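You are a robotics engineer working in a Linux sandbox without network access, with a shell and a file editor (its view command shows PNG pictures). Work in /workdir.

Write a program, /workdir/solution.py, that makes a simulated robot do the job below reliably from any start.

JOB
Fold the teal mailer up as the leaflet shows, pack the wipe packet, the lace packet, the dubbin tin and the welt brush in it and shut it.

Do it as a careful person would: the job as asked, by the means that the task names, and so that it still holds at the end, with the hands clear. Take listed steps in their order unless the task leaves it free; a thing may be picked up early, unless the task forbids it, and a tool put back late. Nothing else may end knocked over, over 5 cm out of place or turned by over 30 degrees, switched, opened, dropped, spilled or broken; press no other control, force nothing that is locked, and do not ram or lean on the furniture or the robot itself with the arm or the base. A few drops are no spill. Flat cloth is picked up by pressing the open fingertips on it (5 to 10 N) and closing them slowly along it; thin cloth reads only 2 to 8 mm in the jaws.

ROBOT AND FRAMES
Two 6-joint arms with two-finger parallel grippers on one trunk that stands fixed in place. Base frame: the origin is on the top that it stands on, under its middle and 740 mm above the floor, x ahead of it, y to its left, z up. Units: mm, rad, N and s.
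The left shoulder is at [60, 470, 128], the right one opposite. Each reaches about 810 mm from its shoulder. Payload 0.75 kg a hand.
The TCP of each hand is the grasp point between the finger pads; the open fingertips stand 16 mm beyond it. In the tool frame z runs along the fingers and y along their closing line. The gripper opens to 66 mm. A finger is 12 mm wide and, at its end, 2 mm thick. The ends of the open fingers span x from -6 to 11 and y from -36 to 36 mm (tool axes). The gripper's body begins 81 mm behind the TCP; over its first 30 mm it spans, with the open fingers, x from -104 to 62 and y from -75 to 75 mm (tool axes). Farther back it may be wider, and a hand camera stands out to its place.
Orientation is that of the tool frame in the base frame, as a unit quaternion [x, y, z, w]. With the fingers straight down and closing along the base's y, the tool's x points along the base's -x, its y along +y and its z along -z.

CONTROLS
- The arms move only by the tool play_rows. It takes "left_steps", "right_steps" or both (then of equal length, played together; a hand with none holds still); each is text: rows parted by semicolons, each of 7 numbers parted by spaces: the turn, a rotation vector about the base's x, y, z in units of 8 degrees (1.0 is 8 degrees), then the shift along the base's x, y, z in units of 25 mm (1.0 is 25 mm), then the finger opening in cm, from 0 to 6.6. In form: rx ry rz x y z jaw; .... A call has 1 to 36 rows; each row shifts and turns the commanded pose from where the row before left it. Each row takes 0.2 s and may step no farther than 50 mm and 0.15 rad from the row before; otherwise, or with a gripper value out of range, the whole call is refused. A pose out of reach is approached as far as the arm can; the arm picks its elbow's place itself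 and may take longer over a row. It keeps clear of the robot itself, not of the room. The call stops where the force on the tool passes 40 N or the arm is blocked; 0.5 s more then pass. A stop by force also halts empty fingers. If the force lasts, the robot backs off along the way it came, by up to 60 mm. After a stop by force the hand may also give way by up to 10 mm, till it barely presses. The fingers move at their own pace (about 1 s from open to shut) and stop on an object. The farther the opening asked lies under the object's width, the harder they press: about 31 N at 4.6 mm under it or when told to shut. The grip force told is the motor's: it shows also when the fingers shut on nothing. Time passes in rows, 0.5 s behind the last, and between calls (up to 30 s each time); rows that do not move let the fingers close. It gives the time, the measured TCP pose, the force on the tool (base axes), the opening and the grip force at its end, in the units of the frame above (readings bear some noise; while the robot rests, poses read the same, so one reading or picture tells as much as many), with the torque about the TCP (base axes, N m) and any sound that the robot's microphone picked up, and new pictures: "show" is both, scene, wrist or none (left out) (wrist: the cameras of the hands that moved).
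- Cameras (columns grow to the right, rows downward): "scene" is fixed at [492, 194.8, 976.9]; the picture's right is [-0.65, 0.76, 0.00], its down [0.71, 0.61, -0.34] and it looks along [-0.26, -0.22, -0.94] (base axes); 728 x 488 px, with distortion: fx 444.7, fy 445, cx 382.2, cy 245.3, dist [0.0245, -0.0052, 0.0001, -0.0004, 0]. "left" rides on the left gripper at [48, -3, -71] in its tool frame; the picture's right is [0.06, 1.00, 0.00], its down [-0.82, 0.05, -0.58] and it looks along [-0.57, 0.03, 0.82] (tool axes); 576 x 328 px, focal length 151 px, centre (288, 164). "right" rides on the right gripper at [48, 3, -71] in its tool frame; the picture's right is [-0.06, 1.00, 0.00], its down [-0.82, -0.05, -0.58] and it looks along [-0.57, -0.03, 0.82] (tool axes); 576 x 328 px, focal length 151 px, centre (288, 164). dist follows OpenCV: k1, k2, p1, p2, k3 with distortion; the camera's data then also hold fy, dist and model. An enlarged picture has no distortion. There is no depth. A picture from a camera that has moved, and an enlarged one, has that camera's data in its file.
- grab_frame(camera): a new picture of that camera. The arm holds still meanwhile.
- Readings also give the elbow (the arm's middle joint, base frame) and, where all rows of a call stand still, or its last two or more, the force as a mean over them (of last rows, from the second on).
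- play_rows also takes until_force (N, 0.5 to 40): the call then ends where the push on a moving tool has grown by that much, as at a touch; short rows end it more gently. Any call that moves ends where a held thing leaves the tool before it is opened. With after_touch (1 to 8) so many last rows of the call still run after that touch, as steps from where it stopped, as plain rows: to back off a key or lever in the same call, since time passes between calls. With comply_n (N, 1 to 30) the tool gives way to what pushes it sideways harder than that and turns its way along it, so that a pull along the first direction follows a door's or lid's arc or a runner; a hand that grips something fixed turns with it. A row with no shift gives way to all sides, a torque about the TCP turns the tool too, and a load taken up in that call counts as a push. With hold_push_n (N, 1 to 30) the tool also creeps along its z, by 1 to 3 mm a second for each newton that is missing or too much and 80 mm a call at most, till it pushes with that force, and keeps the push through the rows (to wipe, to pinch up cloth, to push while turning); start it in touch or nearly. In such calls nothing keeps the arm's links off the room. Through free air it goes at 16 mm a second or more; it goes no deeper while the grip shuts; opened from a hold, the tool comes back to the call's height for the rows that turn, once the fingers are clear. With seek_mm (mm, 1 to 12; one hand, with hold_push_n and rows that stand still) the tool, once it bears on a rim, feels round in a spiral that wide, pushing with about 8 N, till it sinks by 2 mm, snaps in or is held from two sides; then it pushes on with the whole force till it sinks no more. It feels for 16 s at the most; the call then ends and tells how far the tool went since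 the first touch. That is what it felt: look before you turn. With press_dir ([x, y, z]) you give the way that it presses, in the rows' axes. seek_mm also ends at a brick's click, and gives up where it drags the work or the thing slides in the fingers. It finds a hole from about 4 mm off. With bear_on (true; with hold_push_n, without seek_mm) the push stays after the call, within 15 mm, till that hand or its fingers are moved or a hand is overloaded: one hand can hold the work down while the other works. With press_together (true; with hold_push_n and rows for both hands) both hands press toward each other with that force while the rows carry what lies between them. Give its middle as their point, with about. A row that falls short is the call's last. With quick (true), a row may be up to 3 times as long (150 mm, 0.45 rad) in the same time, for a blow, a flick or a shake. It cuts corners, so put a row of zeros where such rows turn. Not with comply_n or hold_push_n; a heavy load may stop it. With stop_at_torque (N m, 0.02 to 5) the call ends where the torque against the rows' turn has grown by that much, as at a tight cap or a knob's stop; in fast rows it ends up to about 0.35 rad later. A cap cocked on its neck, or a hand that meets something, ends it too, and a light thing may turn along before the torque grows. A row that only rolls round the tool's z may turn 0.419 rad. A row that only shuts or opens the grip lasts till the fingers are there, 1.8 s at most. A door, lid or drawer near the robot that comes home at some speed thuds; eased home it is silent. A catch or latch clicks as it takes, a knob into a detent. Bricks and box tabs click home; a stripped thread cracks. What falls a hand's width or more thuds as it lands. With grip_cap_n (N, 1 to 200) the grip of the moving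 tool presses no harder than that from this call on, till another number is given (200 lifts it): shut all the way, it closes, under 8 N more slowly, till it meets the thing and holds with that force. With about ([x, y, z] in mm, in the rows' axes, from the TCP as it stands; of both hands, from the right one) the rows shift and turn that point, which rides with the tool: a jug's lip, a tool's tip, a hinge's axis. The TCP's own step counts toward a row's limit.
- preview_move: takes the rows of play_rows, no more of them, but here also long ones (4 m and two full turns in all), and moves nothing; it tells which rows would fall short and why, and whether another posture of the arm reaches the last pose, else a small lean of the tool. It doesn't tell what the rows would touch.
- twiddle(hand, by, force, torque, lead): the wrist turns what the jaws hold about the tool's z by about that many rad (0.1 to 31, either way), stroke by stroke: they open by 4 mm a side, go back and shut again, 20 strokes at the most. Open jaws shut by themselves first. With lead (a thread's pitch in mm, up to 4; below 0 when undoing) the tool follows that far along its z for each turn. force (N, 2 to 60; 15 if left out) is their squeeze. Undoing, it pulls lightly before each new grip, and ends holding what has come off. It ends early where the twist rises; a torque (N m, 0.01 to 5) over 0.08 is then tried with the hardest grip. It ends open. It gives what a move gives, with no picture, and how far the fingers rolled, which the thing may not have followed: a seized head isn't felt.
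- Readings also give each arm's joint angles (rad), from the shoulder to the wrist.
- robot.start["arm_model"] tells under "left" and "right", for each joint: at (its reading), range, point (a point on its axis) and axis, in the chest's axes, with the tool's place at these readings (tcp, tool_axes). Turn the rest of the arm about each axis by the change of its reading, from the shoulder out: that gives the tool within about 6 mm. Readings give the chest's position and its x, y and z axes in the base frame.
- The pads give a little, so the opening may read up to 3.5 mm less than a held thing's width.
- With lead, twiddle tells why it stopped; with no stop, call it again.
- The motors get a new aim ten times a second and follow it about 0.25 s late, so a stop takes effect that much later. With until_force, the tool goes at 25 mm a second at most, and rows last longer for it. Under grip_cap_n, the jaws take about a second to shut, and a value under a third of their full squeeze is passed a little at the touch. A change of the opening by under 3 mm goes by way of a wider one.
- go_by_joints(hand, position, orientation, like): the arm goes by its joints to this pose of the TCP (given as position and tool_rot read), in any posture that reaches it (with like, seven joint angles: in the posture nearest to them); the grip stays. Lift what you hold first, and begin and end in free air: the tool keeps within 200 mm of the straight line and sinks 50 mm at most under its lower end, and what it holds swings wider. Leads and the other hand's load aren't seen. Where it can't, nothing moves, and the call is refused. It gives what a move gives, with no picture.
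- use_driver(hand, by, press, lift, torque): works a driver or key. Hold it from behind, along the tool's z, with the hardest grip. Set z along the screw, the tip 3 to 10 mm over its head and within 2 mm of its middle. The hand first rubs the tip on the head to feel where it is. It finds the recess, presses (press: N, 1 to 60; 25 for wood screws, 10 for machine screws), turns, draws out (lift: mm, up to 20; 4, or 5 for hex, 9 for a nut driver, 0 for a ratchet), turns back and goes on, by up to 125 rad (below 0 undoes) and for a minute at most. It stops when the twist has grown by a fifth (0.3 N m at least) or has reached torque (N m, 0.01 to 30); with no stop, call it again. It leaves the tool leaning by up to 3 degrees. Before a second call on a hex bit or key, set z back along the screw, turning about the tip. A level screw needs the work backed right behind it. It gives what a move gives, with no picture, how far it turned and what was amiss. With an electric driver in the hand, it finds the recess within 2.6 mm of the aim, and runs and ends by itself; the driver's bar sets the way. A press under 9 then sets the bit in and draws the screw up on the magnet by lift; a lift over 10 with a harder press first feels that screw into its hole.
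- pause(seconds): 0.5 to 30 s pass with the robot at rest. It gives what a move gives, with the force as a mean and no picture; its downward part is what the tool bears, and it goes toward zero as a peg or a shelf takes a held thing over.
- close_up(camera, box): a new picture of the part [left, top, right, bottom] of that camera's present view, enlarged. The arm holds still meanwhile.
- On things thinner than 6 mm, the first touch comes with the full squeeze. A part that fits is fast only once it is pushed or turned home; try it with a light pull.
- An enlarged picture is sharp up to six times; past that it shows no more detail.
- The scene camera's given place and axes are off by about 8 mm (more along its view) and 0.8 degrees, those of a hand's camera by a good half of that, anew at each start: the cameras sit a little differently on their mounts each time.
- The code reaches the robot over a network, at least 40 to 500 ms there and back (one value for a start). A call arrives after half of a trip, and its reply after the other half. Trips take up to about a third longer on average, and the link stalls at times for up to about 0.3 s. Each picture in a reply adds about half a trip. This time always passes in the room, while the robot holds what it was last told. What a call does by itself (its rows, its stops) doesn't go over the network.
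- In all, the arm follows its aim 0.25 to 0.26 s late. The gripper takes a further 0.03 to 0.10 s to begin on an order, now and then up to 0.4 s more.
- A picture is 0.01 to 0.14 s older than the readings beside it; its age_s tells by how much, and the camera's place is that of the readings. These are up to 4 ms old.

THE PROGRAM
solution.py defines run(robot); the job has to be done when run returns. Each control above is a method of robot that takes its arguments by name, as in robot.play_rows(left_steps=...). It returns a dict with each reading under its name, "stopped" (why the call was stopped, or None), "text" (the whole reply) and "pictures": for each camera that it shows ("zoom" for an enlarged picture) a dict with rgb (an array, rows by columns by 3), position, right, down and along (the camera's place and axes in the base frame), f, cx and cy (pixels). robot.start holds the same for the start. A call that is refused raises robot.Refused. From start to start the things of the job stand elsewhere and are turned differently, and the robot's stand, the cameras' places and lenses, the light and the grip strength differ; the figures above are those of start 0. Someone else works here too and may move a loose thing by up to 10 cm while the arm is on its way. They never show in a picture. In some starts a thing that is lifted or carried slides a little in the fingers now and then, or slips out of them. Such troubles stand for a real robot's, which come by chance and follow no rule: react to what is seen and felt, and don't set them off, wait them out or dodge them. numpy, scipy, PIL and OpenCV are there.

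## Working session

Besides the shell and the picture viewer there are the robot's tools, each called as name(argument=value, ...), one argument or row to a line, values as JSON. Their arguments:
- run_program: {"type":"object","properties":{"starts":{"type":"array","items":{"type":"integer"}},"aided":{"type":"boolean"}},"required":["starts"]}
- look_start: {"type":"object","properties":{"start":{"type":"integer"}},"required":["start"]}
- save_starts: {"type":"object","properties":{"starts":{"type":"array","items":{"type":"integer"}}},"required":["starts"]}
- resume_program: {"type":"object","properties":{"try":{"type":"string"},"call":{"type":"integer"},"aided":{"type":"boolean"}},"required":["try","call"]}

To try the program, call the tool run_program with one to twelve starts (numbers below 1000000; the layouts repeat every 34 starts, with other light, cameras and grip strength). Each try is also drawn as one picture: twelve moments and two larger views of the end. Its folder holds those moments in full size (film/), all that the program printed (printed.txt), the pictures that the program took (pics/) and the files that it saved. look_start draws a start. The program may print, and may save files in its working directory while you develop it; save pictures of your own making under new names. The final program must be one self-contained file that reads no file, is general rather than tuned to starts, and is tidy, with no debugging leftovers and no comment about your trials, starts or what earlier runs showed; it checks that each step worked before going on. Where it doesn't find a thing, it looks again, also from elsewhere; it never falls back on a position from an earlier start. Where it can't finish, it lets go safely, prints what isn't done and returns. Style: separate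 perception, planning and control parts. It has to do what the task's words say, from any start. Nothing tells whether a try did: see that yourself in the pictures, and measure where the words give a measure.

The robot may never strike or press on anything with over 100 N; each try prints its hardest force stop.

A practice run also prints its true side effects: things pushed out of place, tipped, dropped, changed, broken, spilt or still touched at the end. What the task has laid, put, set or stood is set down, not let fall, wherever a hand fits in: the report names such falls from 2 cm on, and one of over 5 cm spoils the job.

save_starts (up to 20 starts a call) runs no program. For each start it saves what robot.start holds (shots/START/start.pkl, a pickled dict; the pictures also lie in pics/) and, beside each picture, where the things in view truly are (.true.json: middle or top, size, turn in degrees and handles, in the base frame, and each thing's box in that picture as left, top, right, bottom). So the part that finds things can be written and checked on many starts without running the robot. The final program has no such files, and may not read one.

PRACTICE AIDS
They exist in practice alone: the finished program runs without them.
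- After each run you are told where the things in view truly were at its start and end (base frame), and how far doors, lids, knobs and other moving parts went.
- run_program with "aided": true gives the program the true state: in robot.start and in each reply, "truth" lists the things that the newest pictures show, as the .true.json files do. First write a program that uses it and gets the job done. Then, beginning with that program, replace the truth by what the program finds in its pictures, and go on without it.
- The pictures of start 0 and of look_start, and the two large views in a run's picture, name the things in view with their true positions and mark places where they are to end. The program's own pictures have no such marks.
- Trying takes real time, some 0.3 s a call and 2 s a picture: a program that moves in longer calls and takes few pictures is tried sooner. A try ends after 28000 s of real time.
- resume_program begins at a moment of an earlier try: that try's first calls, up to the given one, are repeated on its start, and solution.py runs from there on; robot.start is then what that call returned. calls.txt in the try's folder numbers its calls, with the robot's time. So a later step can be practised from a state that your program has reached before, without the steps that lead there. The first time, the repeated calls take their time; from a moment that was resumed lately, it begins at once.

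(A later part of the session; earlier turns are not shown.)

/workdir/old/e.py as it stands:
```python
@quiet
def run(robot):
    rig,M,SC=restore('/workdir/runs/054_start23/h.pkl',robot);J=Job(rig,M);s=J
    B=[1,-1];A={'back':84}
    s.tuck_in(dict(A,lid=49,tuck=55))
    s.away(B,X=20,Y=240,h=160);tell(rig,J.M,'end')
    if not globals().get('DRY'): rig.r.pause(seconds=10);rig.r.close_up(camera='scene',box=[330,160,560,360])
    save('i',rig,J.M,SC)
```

```bash
cd /workdir && cat src/6_planning.py && cat dev/e.py
```

```text
# ======================================================================================
# Planning: where the hands go
#
# Ways are written in the mailer's frame for the left hand; placed() mirrors them for the right.
# A crease springs back to about 0.57 * (its largest angle - 12 degrees), so all are bent too far.
# ======================================================================================

FOLDING_PLACE = planar(220, 0, 0)  # both hands reach all panels
RAISING_PLACE = planar(336, 0, -0.04)  # the lid, which lay under the robot's mast, rises clear of it
ROLLING_PLACE = planar(230, 0, 0)
SHUTTING_PLACE = planar(172, 0, 0)  # the wrists can bend far enough to pinch the wings
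OFF_LID = -0.2 * EX  # added to the fingers' direction, it leans a hand away from the open lid


def at(tip, z, y, jaw=0.0, finger=0, close=None, **more):
    """The way that puts the fingertips at `tip`, or with finger = +-1 one of them; the jaws may then `close` further."""
    offset = finger * (jaw / 2 + 1)
    return Way(tool_at(tip, z, np.asarray(y, float), offset), jaw if close is None else close, finger=offset, **more)


def placed(way, side, place):
    mirror = np.diag([1.0, side, 1, 1])
    T = None if way.pose is None else place @ mirror @ way.pose @ mirror
    return replace(way, pose=T, push=(place @ mirror)[:3, :3] @ way.push, finger=way.finger * side)


def tipped(way, pivot, axis, angle):
    """The way that tips the held mailer by `angle` degrees about a line on the table."""
    return Way(pose(3 * UP) @ hinged(pivot, axis, np.radians(angle)) @ way.pose)


def slant(heading, dip):
    """Tool z and y for fingers that dip below the level: inward from the side at heading 0, from the front at 90."""
    level = np.array([-sind(heading), -cosd(heading), 0])
    return level * cosd(dip) - UP * sind(dip), -level * sind(dip) - UP * cosd(dip)


def vantage(place, side):
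    """Clear of the mailer at that place, which the hand's camera sees from there."""
    return placed(at((np.clip(place[0, 3] + 20, 200, 360), 250, 190), (-0.1, -0.45, -1), EY, 66, swing=True), side, np.eye(4))


def outlook(x, y):
    """High over a place on the table, for both hands."""
    return {side: [placed(at((x, y, 200), -UP, EY, 66, swing=True), side, np.eye(4))] for side in SIDES}


def calibration_ways(place):
    """Varied poses from which each hand's camera sees the flat blank."""
    middle = pose([np.clip(place[0, 3], 220, 300), place[1, 3] / 2, 110])
    for x, y, forward, inward, roll in (
        (0, 150, 0, 0.3, -40), (50, 150, -0.7, 0.3, 0), (-60, 130, -0.3, 0.6, -100), (-20, 170, -0.9, 0.9, -130),
        (40, 130, 0.1, 0.2, 60), (0, 170, -0.2, 1.0, 110), (-90, 140, 0, 0.4, -10), (70, 140, 0.5, 0.3, -70),
    ):
        T = tool_at([x, y, 0], [forward, -inward, -1], EY) @ planar(0, 0, np.radians(roll))
        yield {side: placed(Way(T, 66, swing=True), side, middle) for side in SIDES}


def pinning(X, Y, lean, force, y=-EX, jaw=50):
    """Set both fingertips on the flat card and press it to the table."""

    def above(height, **more):
        return at((X, Y, height), (*lean, -1), y, jaw, **more)

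    return [above(110, swing=True), above(15), above(5, speed=25), above(5, push=-force * UP, rows=3)]


def nip_back_ear(angle, height=0, force=0, shut=False, **more):
    """One fingertip on the back ear's crease, the other at its edge, tilted about the first by `angle`."""
    span = 61.4
    width = span - (3 + angle / 20 if angle else 0)
    along, into = EY * cosd(angle - 2.15) + UP * sind(angle - 2.15), EY * sind(angle - 2.15) - UP * cosd(angle - 2.15)
    close = 46 if shut else 66 if angle else span
    return at((-86, EAR - 4.5 + (span - width) / 2, CARD + height), into, along, width, -1, close, push=-force * UP, **more)


def behind_back_ear(angle, radius, force=0, **more):
    point, normal = outside("back ear+", {"back ear+": angle}, -86, EAR + radius)
    return at(point + 2 * normal, *slant(25, np.interp(angle, [60, 160], [45, 75])), 38, 1, push=-force * normal, **more)


def back_ear_sweep(rest):
    """The approach to an ear that stands at the angle `rest`, and the way on: under its edge, over to flat, and back."""
    under = max(9, rest - 14)
    approach = [behind_back_ear(under + 36, 110, swing=True), behind_back_ear(under, 66)]
    over = [behind_back_ear(under + 2, 46, speed=30)]
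    over += [behind_back_ear(a, np.interp(a, [20, 60], [46, 42]), 1.5) for a in np.linspace(under + 9, 172, 12)]
    flat = behind_back_ear(172, 42, 10, rows=2)
    back = [behind_back_ear(*p, speed=80) for p in ((168, 42, 1), (145, 44, 0.5), (120, 52), (105, 66), (100, 100))]
    return approach, over + [flat, flat] + back


def on_back_ear(back, lean, jaw, height=40, **more):
    """Jaws round the folded back ear, `height` from its crease, the fingers leaning forward by `lean` degrees."""
    point, normal = outside("back ear+", {"back": back, "back ear+": 93}, BACK - 32, EAR + height)
    return at(point - normal * CARD / 2, (sind(lean), 0, -cosd(lean)), EY, jaw, **more)


def raising_back_wall(back, jaw=0, height=40, **more):
    """The pinched back ear as a lever: pushed round the crease while the floor is pinned, and then straight down."""
    round_crease = np.array([sind(back + 51), 0, cosd(back + 51)]) * np.interp(back, [0, 12, 60], [0, 6, 4.5])
    push = (round_crease if back <= 62 else np.array([1.5, 0, -8])) * (jaw == 0)
    return on_back_ear(back, 55 - 0.93 * back, jaw, height, push=push, **more)


def behind_front_wall(angle, radius, force=0, jaw=38, **more):
    point, normal = outside("front", {"front": angle}, FRONT + radius, 45)
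    return at(point + normal, *slant(55, np.interp(angle, [60, 160], [42, 48])), jaw, 1, push=-force * normal, **more)


def front_wall_start():
    """Bend the front wall, whose edge lies between the open jaws, just enough for it to stay up a little."""
    up = [behind_front_wall(a, 49, 3.5, 66) for a in (20, 32, 44, 56)]
    return up + [behind_front_wall(*p, jaw=66) for p in ((40, 50, 1), (24, 56), (20, 80), (35, 110))]


def front_wall_sweep(rest):
    """The approach to the wall that stands at the angle `rest`, the way over to nearly flat, and the way back."""
    under = max(8, rest - 14)
    approach = [behind_front_wall(under + 32, 110, swing=True), behind_front_wall(under, 70)]
    over = [behind_front_wall(under + 1, 50, speed=30)]
    for a in np.linspace(under + 12, 168, 16):
        over.append(behind_front_wall(a, np.interp(a, [20, 50], [50, 46]), np.interp(a, [135, 150], [3.5, 6])))
    back = [behind_front_wall(*p, speed=60) for p in ((165, 46, 3), (140, 46, 2), (115, 50, 1), (98, 58), (90, 75), (85, 95))]
    return approach, over, back


def on_front_wall(angle, radius, jaw, Y=22, **more):
    """Jaws round the raised front wall, their tips `radius` from its crease."""
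    tip = (FRONT + radius * cosd(angle), Y + 0.35 * (radius - 42), CARD / 2 + radius * sind(angle))
    return at(tip, (-cosd(angle), -0.35, -sind(angle)), (-sind(angle), 0, cosd(angle)), jaw, **more)


def front_ear_sweep(front):
    def behind(angle, force=0, lift=0, **more):
        point, normal = outside("front ear+", {"front": front, "front ear+": angle}, FRONT + 38, EAR + 44)
        return at(point + 6 * normal + lift * UP, -UP - 0.2 * normal, -EX, push=-force * normal, **more)

    over = [behind(a, 1.2, speed=60) for a in np.linspace(-45, 178, 12)]
    flat = behind(178, 3.5, rows=2)
    back = [behind(a, 1.2 * max(0, a - 90) / 90, speed=80) for a in np.linspace(170, 80, 7)]
    return [behind(-65, lift=60, swing=True), behind(-65)] + over + [flat, flat] + back + [behind(80, lift=60)]


def behind_side(outer, top, inner, radius, force=0, dip=44, **more):
    """Shut fingers against the inner wall, `radius` from its crease."""
    point, normal = outside("inner+", {"outer+": outer, "top+": top, "inner+": inner}, 8, INNER + radius)
    z, y = slant(12, dip)
    return at(point + 4 * normal, z, np.cross(z, y), push=-force * normal, **more)


def side_sweep():
    """Stand the side up, then push near its top, which so creases before the inner wall's crease does."""
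    return [behind_side(*p) for p in (
        (15, 2, 2, 45, 1.5, 41), (28, 3, 3, 45, 1.5, 35), (42, 3, 3, 44, 1.5, 29), (56, 4, 4, 38, 1.5, 25),
        (70, 4, 4, 28, 1.5, 22), (82, 4, 4, 26, 1.5, 22), (88, 6, 4, 26, 3, 24), (89, 15, 9, 26, 4.5, 30),
        (89, 30, 10, 26, 4.5, 38), (89, 45, 10, 26, 4.5, 46), (89, 60, 10, 26, 4.5, 54), (89, 75, 10, 26, 4.5, 62),
        (89, 90, 10, 26, 4.5, 68), (89, 90, 10, 26, 4.5, 68), (86, 84, 10, 28, 0, 68), (78, 75, 10, 32, 0, 65),
        (62, 60, 6, 40, 0, 55), (52, 52, 4, 55, 0, 50), (42, 42, 2, 90, 0, 50),
    )]


def rolling_side():
    """Open fingers, one on the outer wall and one on the inner, that roll the side in and end astride it."""

    def inner_wall(outer, top, inner):
        point, normal = outside("inner+", {"outer+": outer, "top+": top, "inner+": inner}, 0, INNER + 44)
        return point + 1.2 * normal, normal

    def raising(outer, top, dip, force=0, **more):
        point, normal = inner_wall(outer, top, 4)
        z, y = slant(0, dip)
        return at(point, z + OFF_LID, y, 66, -1, push=-force * normal, **more)

    def astride(top, inner, force, **more):
        point = inner_wall(89, top, inner)[0]
        width = OUTER + 3.5 - point[1]
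        drop = np.clip(point[2] - 38, 1, np.sqrt(max(68**2 - width**2, 1)))
        z, y = slant(0, np.degrees(np.arctan2(width, drop)))
        return at(point, z + OFF_LID, y, np.hypot(width, drop) - 2, -1, push=-force * UP, **more)

    ready = [Way(pose(60 * UP) @ raising(15, 45, 38).pose, 66, swing=True), raising(15, 45, 38), raising(30, 45, 31)]
    roll = [raising(outer, 47, dip, force) for outer, dip, force in ((45, 27, 0.5), (60, 27, 1), (75, 29, 1.5), (88, 35, 2))]
    roll += [astride(*p) for p in ((62, 4, 2), (76, 5, 3), (88, 8, 3.5))]
    roll += [astride(*p, rows=2) for p in ((88, 8, 3.5), (90, 20, 3.5), (90, 32, 3.5), (90, 45, 3.5), (88, 60, 2), (84, 76, 0), (80, 88, -2))]
    return ready, roll


def on_side_wall(jaw, height=30, X=0, **more):
    return at((X, EAR, height), -UP + OFF_LID, EY, jaw, **more)


def pinching(name, angles, X, Y, heading, jaw, back=0, **more):
    """Jaws round a flap at the blank's point (X, Y), come in from its side edge at `heading`, or `back` mm short of it."""
    T = fold(angles)[INDEX[name]]
    z = T[:3, :3] @ [cosd(heading), -sind(heading), 0]
    return at(put(T, [X, Y, CARD / 2]) - back * z, z, T[:3, 2], jaw, **more)


def on_tuck(angles, tuck, jaw=0, back=0, **more):
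    return pinching("tuck", dict(angles, tuck=tuck), TUCK - 24, 63, 50, jaw, back, **more)


def beside_tuck(angles):
    return pinching("tuck", angles, TUCK - 24, 97, 35, 44, swing=True)


def beside_wing(angles):
    return pinching("wing+", angles, LID - 70, WING + 66, 26, 44, swing=True)


def on_wing(angles, wing, lid, jaw=0, back=0, down=0, **more):
    angles = dict(angles, **{"wing+": wing, "lid": lid})
    return pinching("wing+", angles, LID - 76, WING + 33, 39, jaw, back, push=-down * UP, **more)


def backstop():
    """Set the fingertips on the table behind the back wall, so that the box cannot slide away."""

    def behind(*tip, **more):
        return at(tip, (0.6, -1, -1), EX, **more)

    return ([behind(-85, 125, 90, swing=True), behind(-79, 80, 30), behind(-74, 62, 17)],
            [behind(-68, 62, 9, speed=30), behind(-67, 62, 6, speed=20), behind(-67, 62, 6, push=-9 * UP, rows=3)])


def beside_side_wall():
    """Shut fingers that keep the box from sliding toward them."""

    def beside(Y, height, **more):
        return at((0, Y, height), (-0.25, -1.3, -1), EY, **more)

    return [beside(170, 100, swing=True), beside(120, 45), beside(OUTER + 3, 38, speed=30)]


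def astride_tuck(angles, lid, tuck, back=0, **more):
    """One fingertip on the lid and one on the tuck flap, beyond the lid's middle."""
    angles = dict(angles, lid=lid, tuck=tuck)
    on_lid, on_flap = (point + 1.5 * normal for point, normal in (
        outside("lid", angles, TUCK + 22, -50), outside("tuck", angles, TUCK - 30, -50)))
    across = unit(on_flap - on_lid)
    z = unit(np.cross(EY, across) - 0.4 * EY)
    return at(on_lid - back * z, z, across, min(66, np.linalg.norm(on_flap - on_lid) - 2), -1, **more)


def pressing_lid(angles, lid, force=0, height=0, dip=90, jaw=56, **more):
    """One fingertip on the lid; the other passes in front of the front wall."""
    point = outside("lid", dict(angles, lid=lid), TUCK + 22, -50)[0]
    z, y = slant(90, dip)
    return at(point + (1.5 + height) * UP, z - 0.4 * EY, y, jaw, -1, push=-force * UP, **more)


# ======================================================================================
# Planning: the things
# ======================================================================================

STACKS = (planar(-6, -30, 0), planar(-6, 30, 0))  # in the box, clear of the wings and the tuck flap
GRIP = tool_at((0, 0, 4), (-sind(15), 0, -cosd(15)), EY)  # in a thing's frame; it leans away from the open lid
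HAND_OUTLINE = put(GRIP, [(x, y, -90) for x in (-22, 22) for y in (-76, 0, 76)] + [(60, 0, -85), (-110, -24, -120), (-110, 24, -120)])
INSIDE = np.array([56, 91])  # half the box's inner length and width
ON_EDGE = 30  # a thing that is higher than this stands on its edge
CARRY_HEIGHT, HOVER_HEIGHT, OVER_BOX = 30, 70, 95
MAST, OPEN_LID = (60, 60), (140, 160)  # up to which x, and how far to either side, each is in the hand's way


def gap(points, polygon):
    """How far the nearest of some points lies outside a convex polygon."""
    hull = cv2.convexHull(polygon[:, :2].astype(np.float32))
    return min(-cv2.pointPolygonTest(hull, (float(x), float(y)), True) for x, y, *_ in points)


def working_areas(place):
    """Convex areas that the blank sweeps from where it lies, and in which the hands work low."""
    parts = [[(x, y, 0) for x in xs for y in (-half, half)] for xs, half in (((-61, 61), 226), ((-120, 120), 150), ((-290, -120), 139))]
    way = [blend(place, FOLDING_PLACE, t) for t in np.linspace(0, 1, 5)]
    areas = [np.r_[put(a, part), put(b, part)] for a, b in zip(way, way[1:]) for part in parts]
    areas += [np.r_[put(FOLDING_PLACE, part), put(RAISING_PLACE, part)] for part in parts]
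    hands = [[(x, y, 0) for x in xs for y in (-half, half)] for xs, half in (((-35, 60), 270), ((-210, 150), 215))]
    return areas + [put(FOLDING_PLACE, part) for part in hands]


def room_around(thing, areas):
    corners = thing.outline()
    rim = np.concatenate([np.linspace(a, b, 3, endpoint=False) for a, b in zip(corners, np.roll(corners, 1, 0))])
    return min(gap(rim, area) for area in areas)


def packing_place(thing, packed):
    """The place for a thing, in the mailer's frame, on the lower of the stacks that the packed things make."""

    def top(stack):
        outline = thing.moved(stack).outline(3)
        below = [other for other in packed if min(room_around(other, [outline]), gap([other.place[:3, 3]], outline)) < 0]
        return max([other.top for other in below] + [CARD])

    stack = min(STACKS, key=top)
    return pose(top(stack) * UP) @ stack


def ground_under(place, packed):
    """The height at which a thing would rest with its middle over this place in the box."""
    return max([other.top for other in packed if gap([place[:3, 3]], other.outline()) < 0] + [CARD])


def neighbours(thing, packed):
    """The outlines of the packed things that stand beside a thing in the box, not under it."""
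    return [other.outline() for other in packed if other.top > thing.place[2, 3] + 5]


def grip_in_box(thing, packed):
    """The frame in which to take a thing that lies in the box, or None if the fingers have no room; in the mailer's frame."""
    frame = min(thing.frames(), key=lambda frame: abs(yaw_of(frame)))
    tips, at_rim = (put(frame, [[x, y * (thing.size[1] / 2 + out), 0] for x in (-8, 12) for y in (-1, 1)]) for out in (8, 32))
    clear = (np.abs(at_rim[:, :2]) < INSIDE + 2).all() and all(gap(tips, outline) > 0 for outline in neighbours(thing, packed))
    return frame if clear and abs(yaw_of(frame)) < 0.8 and thing.size[2] < ON_EDGE else None


def raking_step(thing, packed):
    """How to slide a fallen thing for it to lie flat with room for the fingers, or None; in the mailer's frame."""
    middle, across, on_edge = thing.place[:3, 3], thing.place[:3, 1], thing.size[2] > ON_EDGE
    outward = np.sign(middle[1]) * EY
    if not thing.inside:
        if room_around(thing, [PANELS["floor"].outline]) < 36:
            return 55 * outward
        return 45 * across * np.sign(across @ outward) if on_edge else None
    if on_edge:
        return -45 * outward
    step = (np.clip(middle, *(stack[:3, 3] for stack in STACKS)) - middle) * [1, 1, 0]
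    in_flaps_way = (np.abs(thing.outline()[:, :2]) > INSIDE - [6, 11]).any()
    room = min([room_around(thing, [outline]) for outline in neighbours(thing, packed)] + [100])
    length = min(np.linalg.norm(step), max(room, 0) + (8 if in_flaps_way else -8))
    return length * unit(step) if length > 5 and (in_flaps_way or grip_in_box(thing, packed) is None) else None


def over(place, height, jaw=None, **more):
    return Way(pose(height * UP) @ place @ GRIP, jaw, **more)


def drawing(thing, frame, step, jaw, behind):
    """Fingertips onto a thing's top, `behind` mm short of its middle, and the way on that slides it by `step`."""
    start, end = (pose((thing.size[2] - 3) * UP + shift) @ frame for shift in (-behind * unit(step), step))
    press = -7 * UP
    return ([over(start, 8, jaw)],
            [over(start, 0, speed=25), over(start, 0, push=press, rows=3), over(end, 0, push=press, speed=50), over(end, 0, rows=4), over(end, 30)])


@dataclass
class Space:
    """Where one hand can go with a thing. A frame is that of the thing as the hand holds it, or would."""

    arm: Arm
    others: list  # the outlines of what else lies on the table
    obstacle: tuple

    def polar(self, frame):
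        """A frame's distance and bearing from the arm's foot, and how far it is turned from that bearing."""
        x, y = frame[:2, 3] - shoulder(self.arm.side)[:2]
        bearing = np.arctan2(y, x)
        return np.array([np.hypot(x, y), bearing, yaw_of(planar(0, 0, -bearing) @ frame)])

    def framed(self, distance, bearing, turned):
        return planar(*shoulder(self.arm.side)[:2], bearing) @ planar(distance, 0, turned)

    def clearance(self, frame):
        """How far the hand keeps from the arm's foot, from the obstacle, and from what may stand beside or behind the arms."""
        distance, _, turned = self.polar(frame)
        x, y = put(frame, HAND_OUTLINE)[:, :2].T
        from_foot = distance - np.interp(abs(turned), [0, 0.5, 1, np.pi], [126, 153, 177, 265])
        from_obstacle = np.maximum(x - self.obstacle[0], abs(y) - self.obstacle[1]).min()
        return min(from_foot, from_obstacle, 585 - abs(y).max(), x.min() + 110)

    def reaches(self, frame, margin=0):
        postures = (self.arm.posture(over(frame, height).pose) for height in (0, HOVER_HEIGHT))
        return self.clearance(frame) > margin and all(q is not None and q[4] > 0.3 for q in postures)

    def room(self, thing):
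        return min([room_around(thing, [outline]) for outline in self.others] + [100])

    def grips(self, thing):
        """The frames in which the hand could take a thing where it lies, the best first."""

        def merit(frame):
            fingers = put(frame, [[x, y, 0] for x in (-8, 12) for y in (-42, 42)])
            room = min([gap(fingers, outline) for outline in self.others] + [12])
            return 0.3 * room + 0.05 * min(self.clearance(frame), 25) - abs(self.polar(frame)[2] - 0.5 * self.arm.side)

        return sorted(filter(self.reaches, thing.frames()), key=merit, reverse=True)

    def draw(self, thing):
        """For a thing that cannot be taken where it lies: the frame in which to press on it, and the step to slide it by."""

        def merit(step):
            moved = thing.moved(pose(step) @ thing.place)
            beyond_edge = max(0, moved.outline()[:, 0].max() - max(335, thing.outline()[:, 0].max()))
            return min(max(map(self.clearance, moved.frames())), 20) + 0.5 * min(self.room(moved), 25) - 3 * beyond_edge

        steps = [length * turn(UP, heading) @ EX for length in (45, 70) for heading in np.radians(np.arange(0, 360, 20))]
        frames = thing.frames(any_way=True)
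        for step in sorted(steps, key=merit, reverse=True):
            frame = max(frames, key=lambda frame: min(self.clearance(frame), self.clearance(pose(step) @ frame)))
            if self.reaches(frame) and self.reaches(pose(step) @ frame):
                return frame, step
        raise Trouble(f"the {thing.name} is out of reach")

    def carrying(self, start, goal):
        """The way round the arm's foot from one frame to another, low over the table."""
        side, first, last = self.arm.side, self.polar(start), self.polar(goal)
        options = product((150, 175, 210, 250), (1.7, 1.45, 1.2, 0.9), (0, 0.4, 0.9, 1.5))
        detours = [(distance, -side * bearing, side * turned) for distance, bearing, turned in options]
        routes = [np.r_[np.linspace(first, via, 5)[1:], np.linspace(via, last, 5)[1:]] for via in [(first + last) / 2] + detours]

        def merit(route):
            length = np.abs(np.diff(np.r_[[first], route], axis=0)).sum(0) @ [1, 200, 100]
            return min(min(self.clearance(self.framed(*point)) for point in route), 8) - 0.01 * length

        return [over(self.framed(*point), CARRY_HEIGHT) for point in max(routes, key=merit)]

    def parking_place(self, thing, areas):
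        """The nearest place out of the areas at which the hand can set a thing down, and take it again beside the open lid."""
        side, later = self.arm.side, replace(self, obstacle=OPEN_LID)
        spots = [planar(x, side * y, yaw) for x in range(0, 301, 20) for y in range(220, 501, 20) for yaw in np.radians([0, -45 * side, 45 * side])]
        for place in sorted(spots, key=lambda place: np.linalg.norm(place[:2, 3] - thing.place[:2, 3])):
            parked = thing.moved(place)
            if later.clearance(place) > 12 and room_around(parked, areas) > 25 and self.room(parked) > 35 and self.reaches(place):
                return place
        raise Trouble(f"there is no room to put the {thing.name} aside")
FAULT={3072:(LEFT,'before'),3073:(LEFT,'stop'),3074:(RIGHT,'before'),3075:(RIGHT,'stop'),3076:(LEFT,'after')}
_squeeze=Job.squeeze_side;_seat=Job.seat_tabs;fired=[]
def fault(side,when):
    if not fired and FAULT.get(start_number())==(side,when): fired.append(1);return True
def test_squeeze(self,side):
    if fault(side,'before'): raise Trouble('test fault')
    _squeeze(self,side)
    if fault(side,'stop'):
        r=self.rig.take(self.rig.robot.play_rows(**{HAND[side]+'_steps':';'.join(['0 0 0 0 0 -0.08 0']*6)},until_force=3,show='none'))
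        self.rig.give_up('test fault '+str(r['stopped']))
def test_seat(self,side,clicks):
    _seat(self,side,clicks)
    if fault(side,'after'): raise Trouble('test fault')
Job.squeeze_side=test_squeeze;Job.seat_tabs=test_seat
@dev
def run(robot): whole(robot)
```

```bash
cd /workdir && cat src/5_control.py src/7_lookout.py
```

```text
# ======================================================================================
# Control: the arms' kinematics, and moving their soft joints
# ======================================================================================

UPPER_ARM, FOREARM, WRIST, ELBOW_BEND = 305.85, 300.0, 199.7, 1.3748
FLANGE = np.array([[0, 0, 1.0], [0, 1, 0], [-1, 0, 0]])
LOWEST = np.array([-3.03, -1.79, 0.06, -3.03, -1.81, -3.03])
HIGHEST = np.array([3.03, 1.2, 3.08, 3.03, 2.18, 3.03])
EASY = np.array([0.9, 0.3, 1.2, 0, 1.6, 0])  # of an arm's postures, the one nearest to this is taken
STIFFNESS = np.array([45, 265, 227, 25, 70, 10.0])  # N m a rad
PLAY = np.array([3.5, 10.5, 8.5, 4, 4.5, 3]) / 1000  # how far friction holds each joint back
ELBOW_ROOM = 548  # how far to either side an elbow may go: a wall can stand right beside the arm
MOST_FORCE = 34  # as the motors reckon it; the robot stops at 40
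TIP = np.array([0, 0, 16.0])  # the fingertips in the tool frame
# How far off the joints' zeros, the arm's foot and the camera's mount may be.
ERROR_SIGMA = np.r_[0.008, 0.01, 0.01, [0.03] * 3, [2] * 3, [0.01] * 3, 4, 4, 5, [0.008] * 3]


def shoulder(side):
    return np.array([60, 470 * side, 128.0])


def chain(side, q):
    """The tool's pose, and a point on each joint's axis with its direction."""
    waist = turn(UP, -side * q[0])
    elbow = shoulder(side) + waist @ turn(EY, q[1] - ELBOW_BEND) @ EX * UPPER_ARM
    forearm = waist @ turn(EY, q[1] + q[2] - np.pi / 2)
    wrist = elbow + forearm[:, 0] * FOREARM
    rolled = forearm @ turn(EX, -side * q[3])
    bent = rolled @ turn(EY, q[4])
    R = bent @ turn(EX, -side * q[5]) @ FLANGE
    points = np.array([shoulder(side), shoulder(side), elbow, wrist, wrist, wrist])
    axes = np.array([-side * UP, waist[:, 1], waist[:, 1], -side * forearm[:, 0], rolled[:, 1], -side * bent[:, 0]])
    return pose(wrist + R[:, 2] * WRIST, R), points, axes


def solve_joints(side, T, near):
    """The joint angles nearest to `near` that give the tool pose T, or None where it is too far."""
    wrist = T[:3, 3] - T[:3, 2] * WRIST - shoulder(side)
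    span = np.linalg.norm(wrist)
    if span > UPPER_ARM + FOREARM - 0.5:
        return None
    heading, rise = np.arctan2(wrist[1], wrist[0]), np.arctan2(wrist[2], np.hypot(*wrist[:2]))
    upper = rise + np.arccos((UPPER_ARM**2 + span**2 - FOREARM**2) / (2 * UPPER_ARM * span))
    lower = rise - np.arccos((FOREARM**2 + span**2 - UPPER_ARM**2) / (2 * FOREARM * span))
    W = (turn(UP, heading) @ turn(EY, -lower)).T @ T[:3, :3] @ FLANGE.T
    postures = []
    for s in (1, -1):
        roll, twirl = np.arctan2(s * W[1, 0], -s * W[2, 0]), np.arctan2(s * W[0, 1], s * W[0, 2])
        bend = s * np.arccos(np.clip(W[0, 0], -1, 1))
        q = np.array([-side * heading, ELBOW_BEND - upper, np.pi / 2 - ELBOW_BEND + upper - lower, -side * roll, bend, -side * twirl])
        q[[3, 5]] += 2 * np.pi * np.round((near - q)[[3, 5]] / (2 * np.pi))
        postures.append(q)
    return min(postures, key=lambda q: np.abs(q - near) @ [1, 1, 1, 1, 3, 1])


def tool_at(tip, z, y, finger=0.0):
    """The tool pose that puts the point `finger` mm along y from between the fingertips at `tip`."""
    R = frame(z, y)
    return pose(np.asarray(tip, float) - R @ (TIP + finger * EY), R)


@dataclass
class Way:
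    """One goal of a hand; what is None stays as it is."""

    pose: np.ndarray = None
    jaw: float = None
    push: np.ndarray = (0, 0, 0)  # the force that the hand is to exert there
    finger: float = 0.0  # where along the tool's y that force acts
    speed: float = None
    swing: bool = False  # straight through the joints' angles, not through space
    rows: int = 0  # the least number of rows; if given, the jaws go gradually too


class Arm:
    """One arm: its readings, its calibration, and what it has been told."""

    def __init__(self, side, reply):
        self.side, self.name = side, HAND[side]
        self.errors = np.zeros(len(ERROR_SIGMA))
        self.read(reply)
        self.rest_here()
        self.jaw = min(self.width, 66)
        self.mount = inverse(self.reading) @ told_pose(reply["pictures"][self.name])

    def read(self, reply):
        self.reading = pose(reply[self.name + "_position"], Rotation.from_quat(reply[self.name + "_tool_rot"]).as_matrix())
        self.q = np.delete(np.array(reply[self.name + "_joint angles"], float), 2)
        finer = solve_joints(self.side, self.reading, self.q)
        if finer is not None and np.abs(finer - self.q).max() < 0.02:
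            self.q = finer
        self.width = reply[self.name + "_gripper_width"]
        self.force = np.linalg.norm(reply[self.name + "_ft_force"])

    def rest_here(self):
        """Take the measured pose for the commanded one, as the robot does after a stop."""
        self.command, self.goal = self.reading, self.true()
        self.aim = self.loaded = self.q
        self.lead, self.trim, self.push = np.zeros(6), np.zeros(6), np.zeros(4)
        self.adrift = True  # rows then count from a pose that is only roughly known

    def foot(self, errors):
        origin = pose(shoulder(self.side) * [1, 1, 0])
        return origin @ twist(errors[6:12]) @ inverse(origin)

    def true(self, q=None, errors=None):
        """Where the tool truly is at these joint readings."""
        errors = self.errors if errors is None else errors
        return self.foot(errors) @ chain(self.side, (self.q if q is None else q) + errors[:6])[0]

    def camera(self, q=None, errors=None):
        errors = self.errors if errors is None else errors
        return self.true(q, errors) @ self.mount @ twist(errors[12:])

    def tip(self):
        return put(self.true(), TIP)

    def lag(self):
        return put(self.goal, TIP) - self.tip()

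    def miss(self):
        tips = TIP + np.outer([0.5, -0.5], EY) * self.jaw
        return np.linalg.norm(put(self.true(), tips) - put(self.goal, tips), axis=1).max()

    def posture(self, T, near=EASY, give=0.0):
        """The joint readings at which the tool truly has the pose T, or None; its roll may fall short by `give`."""
        q = solve_joints(self.side, inverse(self.foot(self.errors)) @ T, near)
        if q is not None:
            q = q - self.errors[:6]
            q[5] = np.clip(np.clip(q[5], LOWEST[5] + 0.02, HIGHEST[5] - 0.02), q[5] - give, q[5] + give)
            elbow = shoulder(self.side)[1] * self.side - UPPER_ARM * np.cos(q[1] - ELBOW_BEND) * np.sin(q[0])
            if (q > LOWEST).all() and (q < HIGHEST).all() and elbow < ELBOW_ROOM:
                return q
        return None

    def reach(self, T, near=EASY):
        q = self.posture(T, near, 0.15)
        if q is None:
            raise Trouble(f"the {self.name} hand cannot reach {np.round(T[:3, 3])}")
        return q

    def path(self, start, q0, end, swing):
        """The joint angles as a function of the fraction of the way."""
        if swing:
            q1 = self.reach(end)
            return lambda t: q0 + (q1 - q0) * t
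        guides = [q0]
        for t in np.arange(1, 9) / 8:
            guides.append(self.reach(blend(start, end, t), guides[-1]))
        return lambda t: self.reach(blend(start, end, t), guides[round(t * 8)])

    def command_for(self, q, push, jaw):
        """Command the pose at which the soft joints stand at q against gravity, friction and the push.

        Returns the step from the previous command, in the units of a row.
        """
        T, points, axes = chain(self.side, q)
        loaded = q + np.cross(axes, put(T, TIP + push[3] * EY) - points) @ push[:3] / 1000 / STIFFNESS

        def leverage(arm):
            return -np.cross(axes, arm)[:, 2]

        sag = (leverage(points[3] - points) * [0, 22, 27, 0, 0, 0] + leverage(points[2] - points) * [0, 28, 0, 0, 0, 0]) / 1e6
        sag += leverage(T[:3, 2]) * [0, 3, 4, 9, 2, 0] / 1e3
        self.lead = np.clip(self.lead + (loaded - self.loaded) / 0.0015, -1, 1)
        before, self.command = self.command, chain(self.side, loaded - sag + self.trim + self.lead * PLAY)[0]
        self.aim, self.loaded, self.push, self.jaw, self.goal = q, loaded, push, jaw, self.true(q)
        spin = rotvec(self.command[:3, :3] @ before[:3, :3].T)
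        return np.r_[np.degrees(spin) / 8, (self.command[:3, 3] - before[:3, 3]) / 25]


class Rig:
    """Both arms and the cameras."""

    def __init__(self, robot):
        self.robot = robot
        self.arm = {side: Arm(side, robot.start) for side in SIDES}
        self.lens = {name: View(picture) for name, picture in robot.start["pictures"].items()}
        self.scene_correction = np.eye(4)
        self.clicks = 0

    def call(self, control, **arguments):
        try:
            return control(**arguments)
        except self.robot.Refused as refusal:
            self.give_up(str(refusal))

    def take(self, reply):
        for arm in self.arm.values():
            arm.read(reply)
        self.clicks += str(reply.get("heard", "")).count("click")
        return reply

    def wait(self, seconds):
        self.take(self.robot.pause(seconds=seconds))

    def view(self, side=None, points=None):
        """A picture by a hand's camera, or by the scene camera; if points are given, enlarged to just hold them."""
        name = HAND.get(side, "scene")
        lens = self.lens[name]
        camera = self.arm[side].camera() if side else self.scene_correction @ lens.pose
        if points is None:
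            picture = self.call(self.robot.grab_frame, camera=name)["pictures"][name]
        else:
            pixels = np.clip(lens.project(points, camera)[0], 0, lens.size)
            half = max(np.ptp(pixels, axis=0) / lens.size) / 2
            half = np.clip(half, 0.1, 0.48) * lens.size
            middle = np.clip((pixels.min(0) + pixels.max(0)) / 2, half, lens.size - half)
            box = [int(v) for v in np.r_[middle - half, middle + half]]
            picture = self.call(self.robot.close_up, camera=name, box=box)["pictures"]["zoom"]
        correction = camera @ inverse(self.arm[side].reading @ self.arm[side].mount) if side else self.scene_correction
        return View(picture, correction, lens.table)

    def anchor(self, side, command, like):
        """Give an arm its commanded pose outright, which it reaches by its joints; tells whether it got there."""
        position, orientation = command[:3, 3].tolist(), Rotation.from_matrix(command[:3, :3]).as_quat().tolist()
        like = np.insert(like, 2, 0).tolist()
        reply = self.call(self.robot.go_by_joints, hand=HAND[side], position=position, orientation=orientation, like=like)
        return not self.take(reply)["stopped"]

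    def take_up(self, commands, moving):
        """Restore the commanded poses of both arms, which any stop wipes out; a hand that holds the work goes first."""
        for _ in range(4):
            if all(self.anchor(side, commands[side], self.arm[side].q) for side in sorted(SIDES, key=lambda side: side in moving)):
                return
        self.give_up("the arms keep being stopped")

    def give_up(self, why):
        for arm in self.arm.values():
            arm.rest_here()
        raise Trouble(why)

    def jump(self, side, q):
        """Send an arm to these joint angles, even through its wrist's stretched posture."""
        arm = self.arm[side]
        arm.trim = np.zeros(6)
        arm.command_for(q, np.zeros(4), arm.jaw)
        if not self.anchor(side, arm.command, q):
            self.give_up(f"the {arm.name} arm was stopped on its way")
        arm.adrift = False

    def move(self, ways, speed=150, spin=0.65, hold=0, **options):
        """Lead each hand through its list of ways, the lists in step; `hold` rows of rest follow."""
        for side, (first, *_) in ways.items():
            if first.swing:
                arm = self.arm[side]
                q = arm.reach(first.pose)
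                if arm.adrift or q[4] * arm.aim[4] < 0.1:
                    self.jump(side, q)
        last = {side: (self.arm[side].goal, self.arm[side].aim, self.arm[side].push, self.arm[side].jaw) for side in ways}
        rows = {side: [] for side in ways}
        for i in range(max(map(len, ways.values()))):
            legs, count = {}, 1
            for side, sequence in ways.items():
                way, arm = sequence[min(i, len(sequence) - 1)], self.arm[side]
                start, q0, push0, jaw0 = last[side]
                end, jaw = start if way.pose is None else way.pose, jaw0 if way.jaw is None else way.jaw
                path, push = arm.path(start, q0, end, way.swing), np.r_[way.push, way.finger]
                if way.swing:
                    arm.trim = arm.trim * 0.4
                poses = [chain(side, path(t))[0] for t in np.linspace(0, 1, 9)]
                steps = [inverse(a) @ b for a, b in zip(poses, poses[1:])]
                seconds = 8 * max(max(np.linalg.norm(s[:3, 3]) / (way.speed or speed), np.linalg.norm(rotvec(s[:3, :3])) / spin) for s in steps)
                count = max(count, way.rows, int(np.ceil(seconds / 0.2 - 1e-6)))
                legs[side] = (path, push0, push, jaw0 if way.rows else jaw, jaw)
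                last[side] = (end, path(1), push, jaw)
            for side, (path, push0, push, jaw0, jaw) in legs.items():
                rows[side] += [(path(t), push0 + (push - push0) * t, jaw0 + (jaw - jaw0) * t) for t in np.arange(1, count + 1) / count]
        self.play({side: r + r[-1:] * hold for side, r in rows.items()}, **options)

    def play(self, rows, **options):
        """Play rows of (joint angles, push, jaw opening); raises Trouble if the robot stops short."""
        commands = [{side: arm.command for side, arm in self.arm.items()}]
        text = {side: [] for side in rows}
        for row in zip(*rows.values()):
            steps = {side: self.arm[side].command_for(*goal) for side, goal in zip(rows, row)}
            parts = 1 + int(max(max(np.linalg.norm(s[:3]) / 1.05, np.linalg.norm(s[3:]) / 1.95) for s in steps.values()))
            for side, step in steps.items():
                jaw = np.clip(self.arm[side].jaw / 10, 0, 6.6)
                text[side] += [" ".join(f"{v:.4f}" for v in (*step / parts, jaw))] * parts
            before = commands[-1]
            commands += [{side: blend(before[side], arm.command, (i + 1) / parts) for side, arm in self.arm.items()} for i in range(parts)]
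        done = 0
        while done < len(commands) - 1:
            batch = {HAND[side] + "_steps": ";".join(lines[done:done + 36]) for side, lines in text.items()}
            reply = self.take(self.call(self.robot.play_rows, **batch, **options, show="none"))
            lost = re.search(r"row (\d+) \((\w+) hand\): the held thing left", reply["stopped"] or "")
            short = [str(reply[key]) for key in reply if "out of reach" in key]
            if lost and any(arm.name == lost[2] and arm.jaw > 0 for arm in self.arm.values()):
                done += int(lost[1])  # card has only slid along fingers that were not meant to hold it
                self.take_up(commands[done], rows)
            elif reply["stopped"] or short:
                self.give_up(reply["stopped"] or short[0])
            else:
                done += 36

    def settle(self, sides, within=0.7):
        """In free air: work the joints through their friction until the fingertips stand where they should."""
        for _ in range(4):
            off = [self.arm[side] for side in sides if self.arm[side].miss() > within]
            if not off:
                return
            for arm in off:
                error = arm.aim - arm.q
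                far, along = np.abs(error) > 0.0007, arm.lead * np.sign(error) > 0.9
                arm.trim = arm.trim + np.clip(error, -0.015, 0.015) * far * np.where(along, 1, 0.3)
                arm.lead = np.where(far, np.sign(error), arm.lead)
            self.play({arm.side: [(arm.aim, arm.push, arm.jaw)] for arm in off})

    def follow(self, side, ways):
        """Lead the fingertips through the ways against a load that is learnt from how far they trail.

        Only the arm's soft directions need that: round its waist, and upright.
        """
        arm = self.arm[side]
        for way in ways:
            for _ in range(3):
                radial = (arm.tip() - shoulder(side)) * [1, 1, 0]
                sideways = np.cross(UP, unit(radial))
                give = radial @ radial / 1000 / STIFFNESS[0]  # mm a newton
                across = np.clip(arm.push[:3] @ sideways + arm.lag() @ sideways / give, -9, 9)
                upward = np.clip(arm.push[2] + 0.7 * arm.lag()[2], -12, 12)
                self.move({side: [replace(way, push=across * sideways + upward * UP, rows=2)]})
                if np.hypot(arm.lag() @ sideways, arm.lag()[2]) < 3:
                    break


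# ======================================================================================
# Looking: the cameras at work
# ======================================================================================

BLANK_BOUNDS = np.array([[x, y, 0] for x in (-290, 130) for y in (-230, 230)])
GOOD_AGREEMENT, LEAST_AGREEMENT = 0.55, 0.28
GOOD_LIKENESS, LEAST_LIKENESS, FAINT_LIKENESS = 0.5, 0.3, 0.18


class Lookout:
    """Keeps track of the mailer and the things."""

    def __init__(self, rig):
        self.rig = rig
        self.mailer = Mailer()
        self.loose, self.packed = things_to_pack(), []  # the packed things' places are in the mailer's frame

    def find_blank(self):
        self.mailer.place = planar(260, 25, 0)
        view = self.rig.view()
        expect(self.mailer.search(view, 156, 45) > 0.4, "the blank is not in sight")
        self.mailer.refine([view], 8, {})

    def calibrate(self):
        """Learn the errors of both arms and of all cameras, and the blank's true place, from views of the blank."""
        rig, place, ahead = self.rig, self.mailer.place, 90
        sightings = []
        for ways in calibration_ways(place):
            ways = {side: [way] for side, way in ways.items() if rig.arm[side].posture(way.pose) is not None}
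            if ways:
                rig.move(ways, speed=200)
            for side in ways:
                seen, fit = fit_camera(rig.view(side), place, ahead, [14] * 3 + [0.08] * 3, 30)
                if fit.inliers > 60:
                    spread = fit.covariance + np.diag([0.3] * 3 + [0.002] * 3) ** 2
                    sightings.append((side, rig.arm[side].q, inverse(place) @ seen, np.linalg.inv(np.linalg.cholesky(spread))))

        def split(x):
            left, right, shift = np.split(x, [len(ERROR_SIGMA), 2 * len(ERROR_SIGMA)])
            return {LEFT: left, RIGHT: right}, place @ planar(*shift)

        def residuals(x):
            errors, blank = split(x)
            gaps = [(weight, inverse(blank @ seen) @ rig.arm[side].camera(q, errors[side]) @ pose([0, 0, ahead]))
                    for side, q, seen, weight in sightings]
            return np.concatenate([weight @ np.r_[gap[:3, 3], rotvec(gap[:3, :3])] for weight, gap in gaps])

        fewest = min(sum(sighting[0] == side for sighting in sightings) for side in SIDES)
        expect(fewest >= 5, "the hands' cameras saw too little of the blank")
        sigma = np.r_[ERROR_SIGMA, ERROR_SIGMA, 15, 15, 0.02]
        x = np.zeros(len(sigma))
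        for scale in (30, 5, 2.5):
            x, misfit, _ = robust_step(residuals, x, sigma, scale)
        expect(np.mean(np.abs(misfit) > 3) <= 0.1, "the views of the blank disagree")
        errors, self.mailer.place = split(x)
        for side, arm in rig.arm.items():
            arm.errors = errors[side]
            arm.goal = arm.true(arm.aim)

    def calibrate_scene(self):
        rig, place = self.rig, self.mailer.place
        rig.move(outlook(230, 330), speed=200)
        rig.scene_correction = np.eye(4)
        view = rig.view(points=put(place, BLANK_BOUNDS * 1.1))
        told, apparent = view.pose, Mailer(place)
        apparent.search(view, 36, 0)
        apparent.refine([view], 8, {})
        view.pose = place @ inverse(apparent.place) @ told
        seen, fit = fit_camera(view, place, 0, [10, 10, 18] + [0.015] * 3, 8)
        expect(fit.inliers >= 80, "the scene camera saw too little of the blank")
        rig.scene_correction = seen @ inverse(told)

    def examine(self, mailer, doubts):
        """Fit a mailer's place and crease angles to enlarged pictures; returns how well these then bear it out."""
        views = [self.rig.view(side, mailer.bounds()) for side in (None, *SIDES)]
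        names = [name for doubt in doubts for name in doubt[0]]
        mailer.refine(views, 18, {}, ~carried_by(names))
        for doubt in doubts:
            mailer.choose(views, doubt)
        yielding = [name for name, angle in mailer.angles.items() if abs(angle) > 20 and not name.startswith(("top", "inner"))]
        mailer.refine(views, 5, dict.fromkeys(yielding, 2) | dict.fromkeys(names, 5))
        return mailer.agreement(views)

    def look(self, *doubts):
        """Bring the mailer's place up to date, and the crease angles in doubt; a doubt lists the options for some of them."""
        mailer = self.mailer
        strayed = Mailer(mailer.place, mailer.angles)
        agreement = self.examine(mailer, doubts)
        if agreement < GOOD_AGREEMENT:
            strayed.search(self.rig.view(), 132, 40)
            if not is_near(strayed.place, mailer.place, 8, 3):
                there = self.examine(strayed, doubts)
                if there > agreement + 0.1:
                    agreement, mailer.place, mailer.angles = there, strayed.place, strayed.angles
        expect(agreement > LEAST_AGREEMENT, "the mailer does not look as expected")

    def search_table(self, things):
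        """Look for those of the things whose place is unknown, from more and more places until each is clearly seen.

        Returns how well they were seen.
        """
        scores = {thing: LEAST_LIKENESS for thing in things if thing.place is None}
        for x, y in ((230, 330), (280, 130), (170, 230), (330, 330), (280, 450)):
            sought = [thing for thing, score in scores.items() if score < GOOD_LIKENESS]
            if sought:
                self.rig.move(outlook(x, y), speed=200)
                for view, thing in product([self.rig.view(side) for side in (None, *SIDES)], sought):
                    score, place = spot(thing.face, view, (-110, -620), (540, 620), self.mailer.place)
                    if score > scores[thing]:
                        scores[thing], thing.place = score, place
        return scores

    def find_things(self, things):
        self.search_table(things)
        for thing in things:
            expect(thing.place is not None, f"the {thing.name} is not in sight")

    def close_look(self, side, near, within):
        """A function that spots a face in a hand camera's picture, up to `within` mm from the place `near`."""
        middle = near[:3, 3]
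        view = self.rig.view(side, middle + np.array([[x, y, 10] for x in (-1, 1) for y in (-1, 1)]) * [within + 50, within + 50, 1])
        return partial(spot, view=view, low=middle[:2] - within, high=middle[:2] + within, box=self.mailer.place)

    def sight(self, thing, side, near, within):
        """The thing's place as a hand's camera sees it; None if it is not near the place given."""
        score, place = self.close_look(side, near, within)(thing.face, ground=near[2, 3])
        return place if score > LEAST_LIKENESS else None

    def inspect(self, thing, side, near, least):
        """From straight above a place in the box or beside it, look for a thing that may lie there any way up.

        The thing takes the face and place that match best if their score passes `least`; the higher of the two is returned.
        """
        box = self.mailer.place
        X, Y, _ = put(inverse(box), near[:3, 3])
        self.rig.move({side: [over(box @ planar(max(X, -10), Y, 0), OVER_BOX, 66, swing=True)]})
        find = self.close_look(side, near, 70)
        grounds = [0] if near[2, 3] < CARD else {CARD} | {round(other.top) for other in self.packed}
        others = [other.outline() for other in self.loose if other is not thing and other.place is not None]
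        for face, ground in product(thing.faces, grounds):
            score, place = find(face, ground=ground)
            if ground:  # against the teal card it is not clear on which side a stripe lies
                place = place @ planar(0, -face.stripe / 2, 0)
            rests = not ground or abs(ground - ground_under(inverse(box) @ place, self.packed)) < 2
            if score * face.trust > least and rests and all(gap([place[:3, 3]], outline) > 0 for outline in others):
                least, thing.face, thing.place = score * face.trust, face, place
        return least

    def find_lost(self, thing):
        """A thing that is not clearly seen on the table may have fallen into the box, or close beside it."""
        box, thing.face, thing.place = self.mailer.place, thing.faces[0], None
        score = self.search_table([thing])[thing]
        if score < GOOD_LIKENESS:
            score = FAINT_LIKENESS if thing.place is None else score
            for side in SIDES:
                for Y, ground in ((230, 0), (130, 0), (35, CARD)):
                    score = self.inspect(thing, side, box @ pose([0, side * Y, ground]), score)
                self.rig.move({side: [vantage(box, side)]}, speed=200)
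        expect(thing.place is not None, f"the {thing.name} is not in sight")
```

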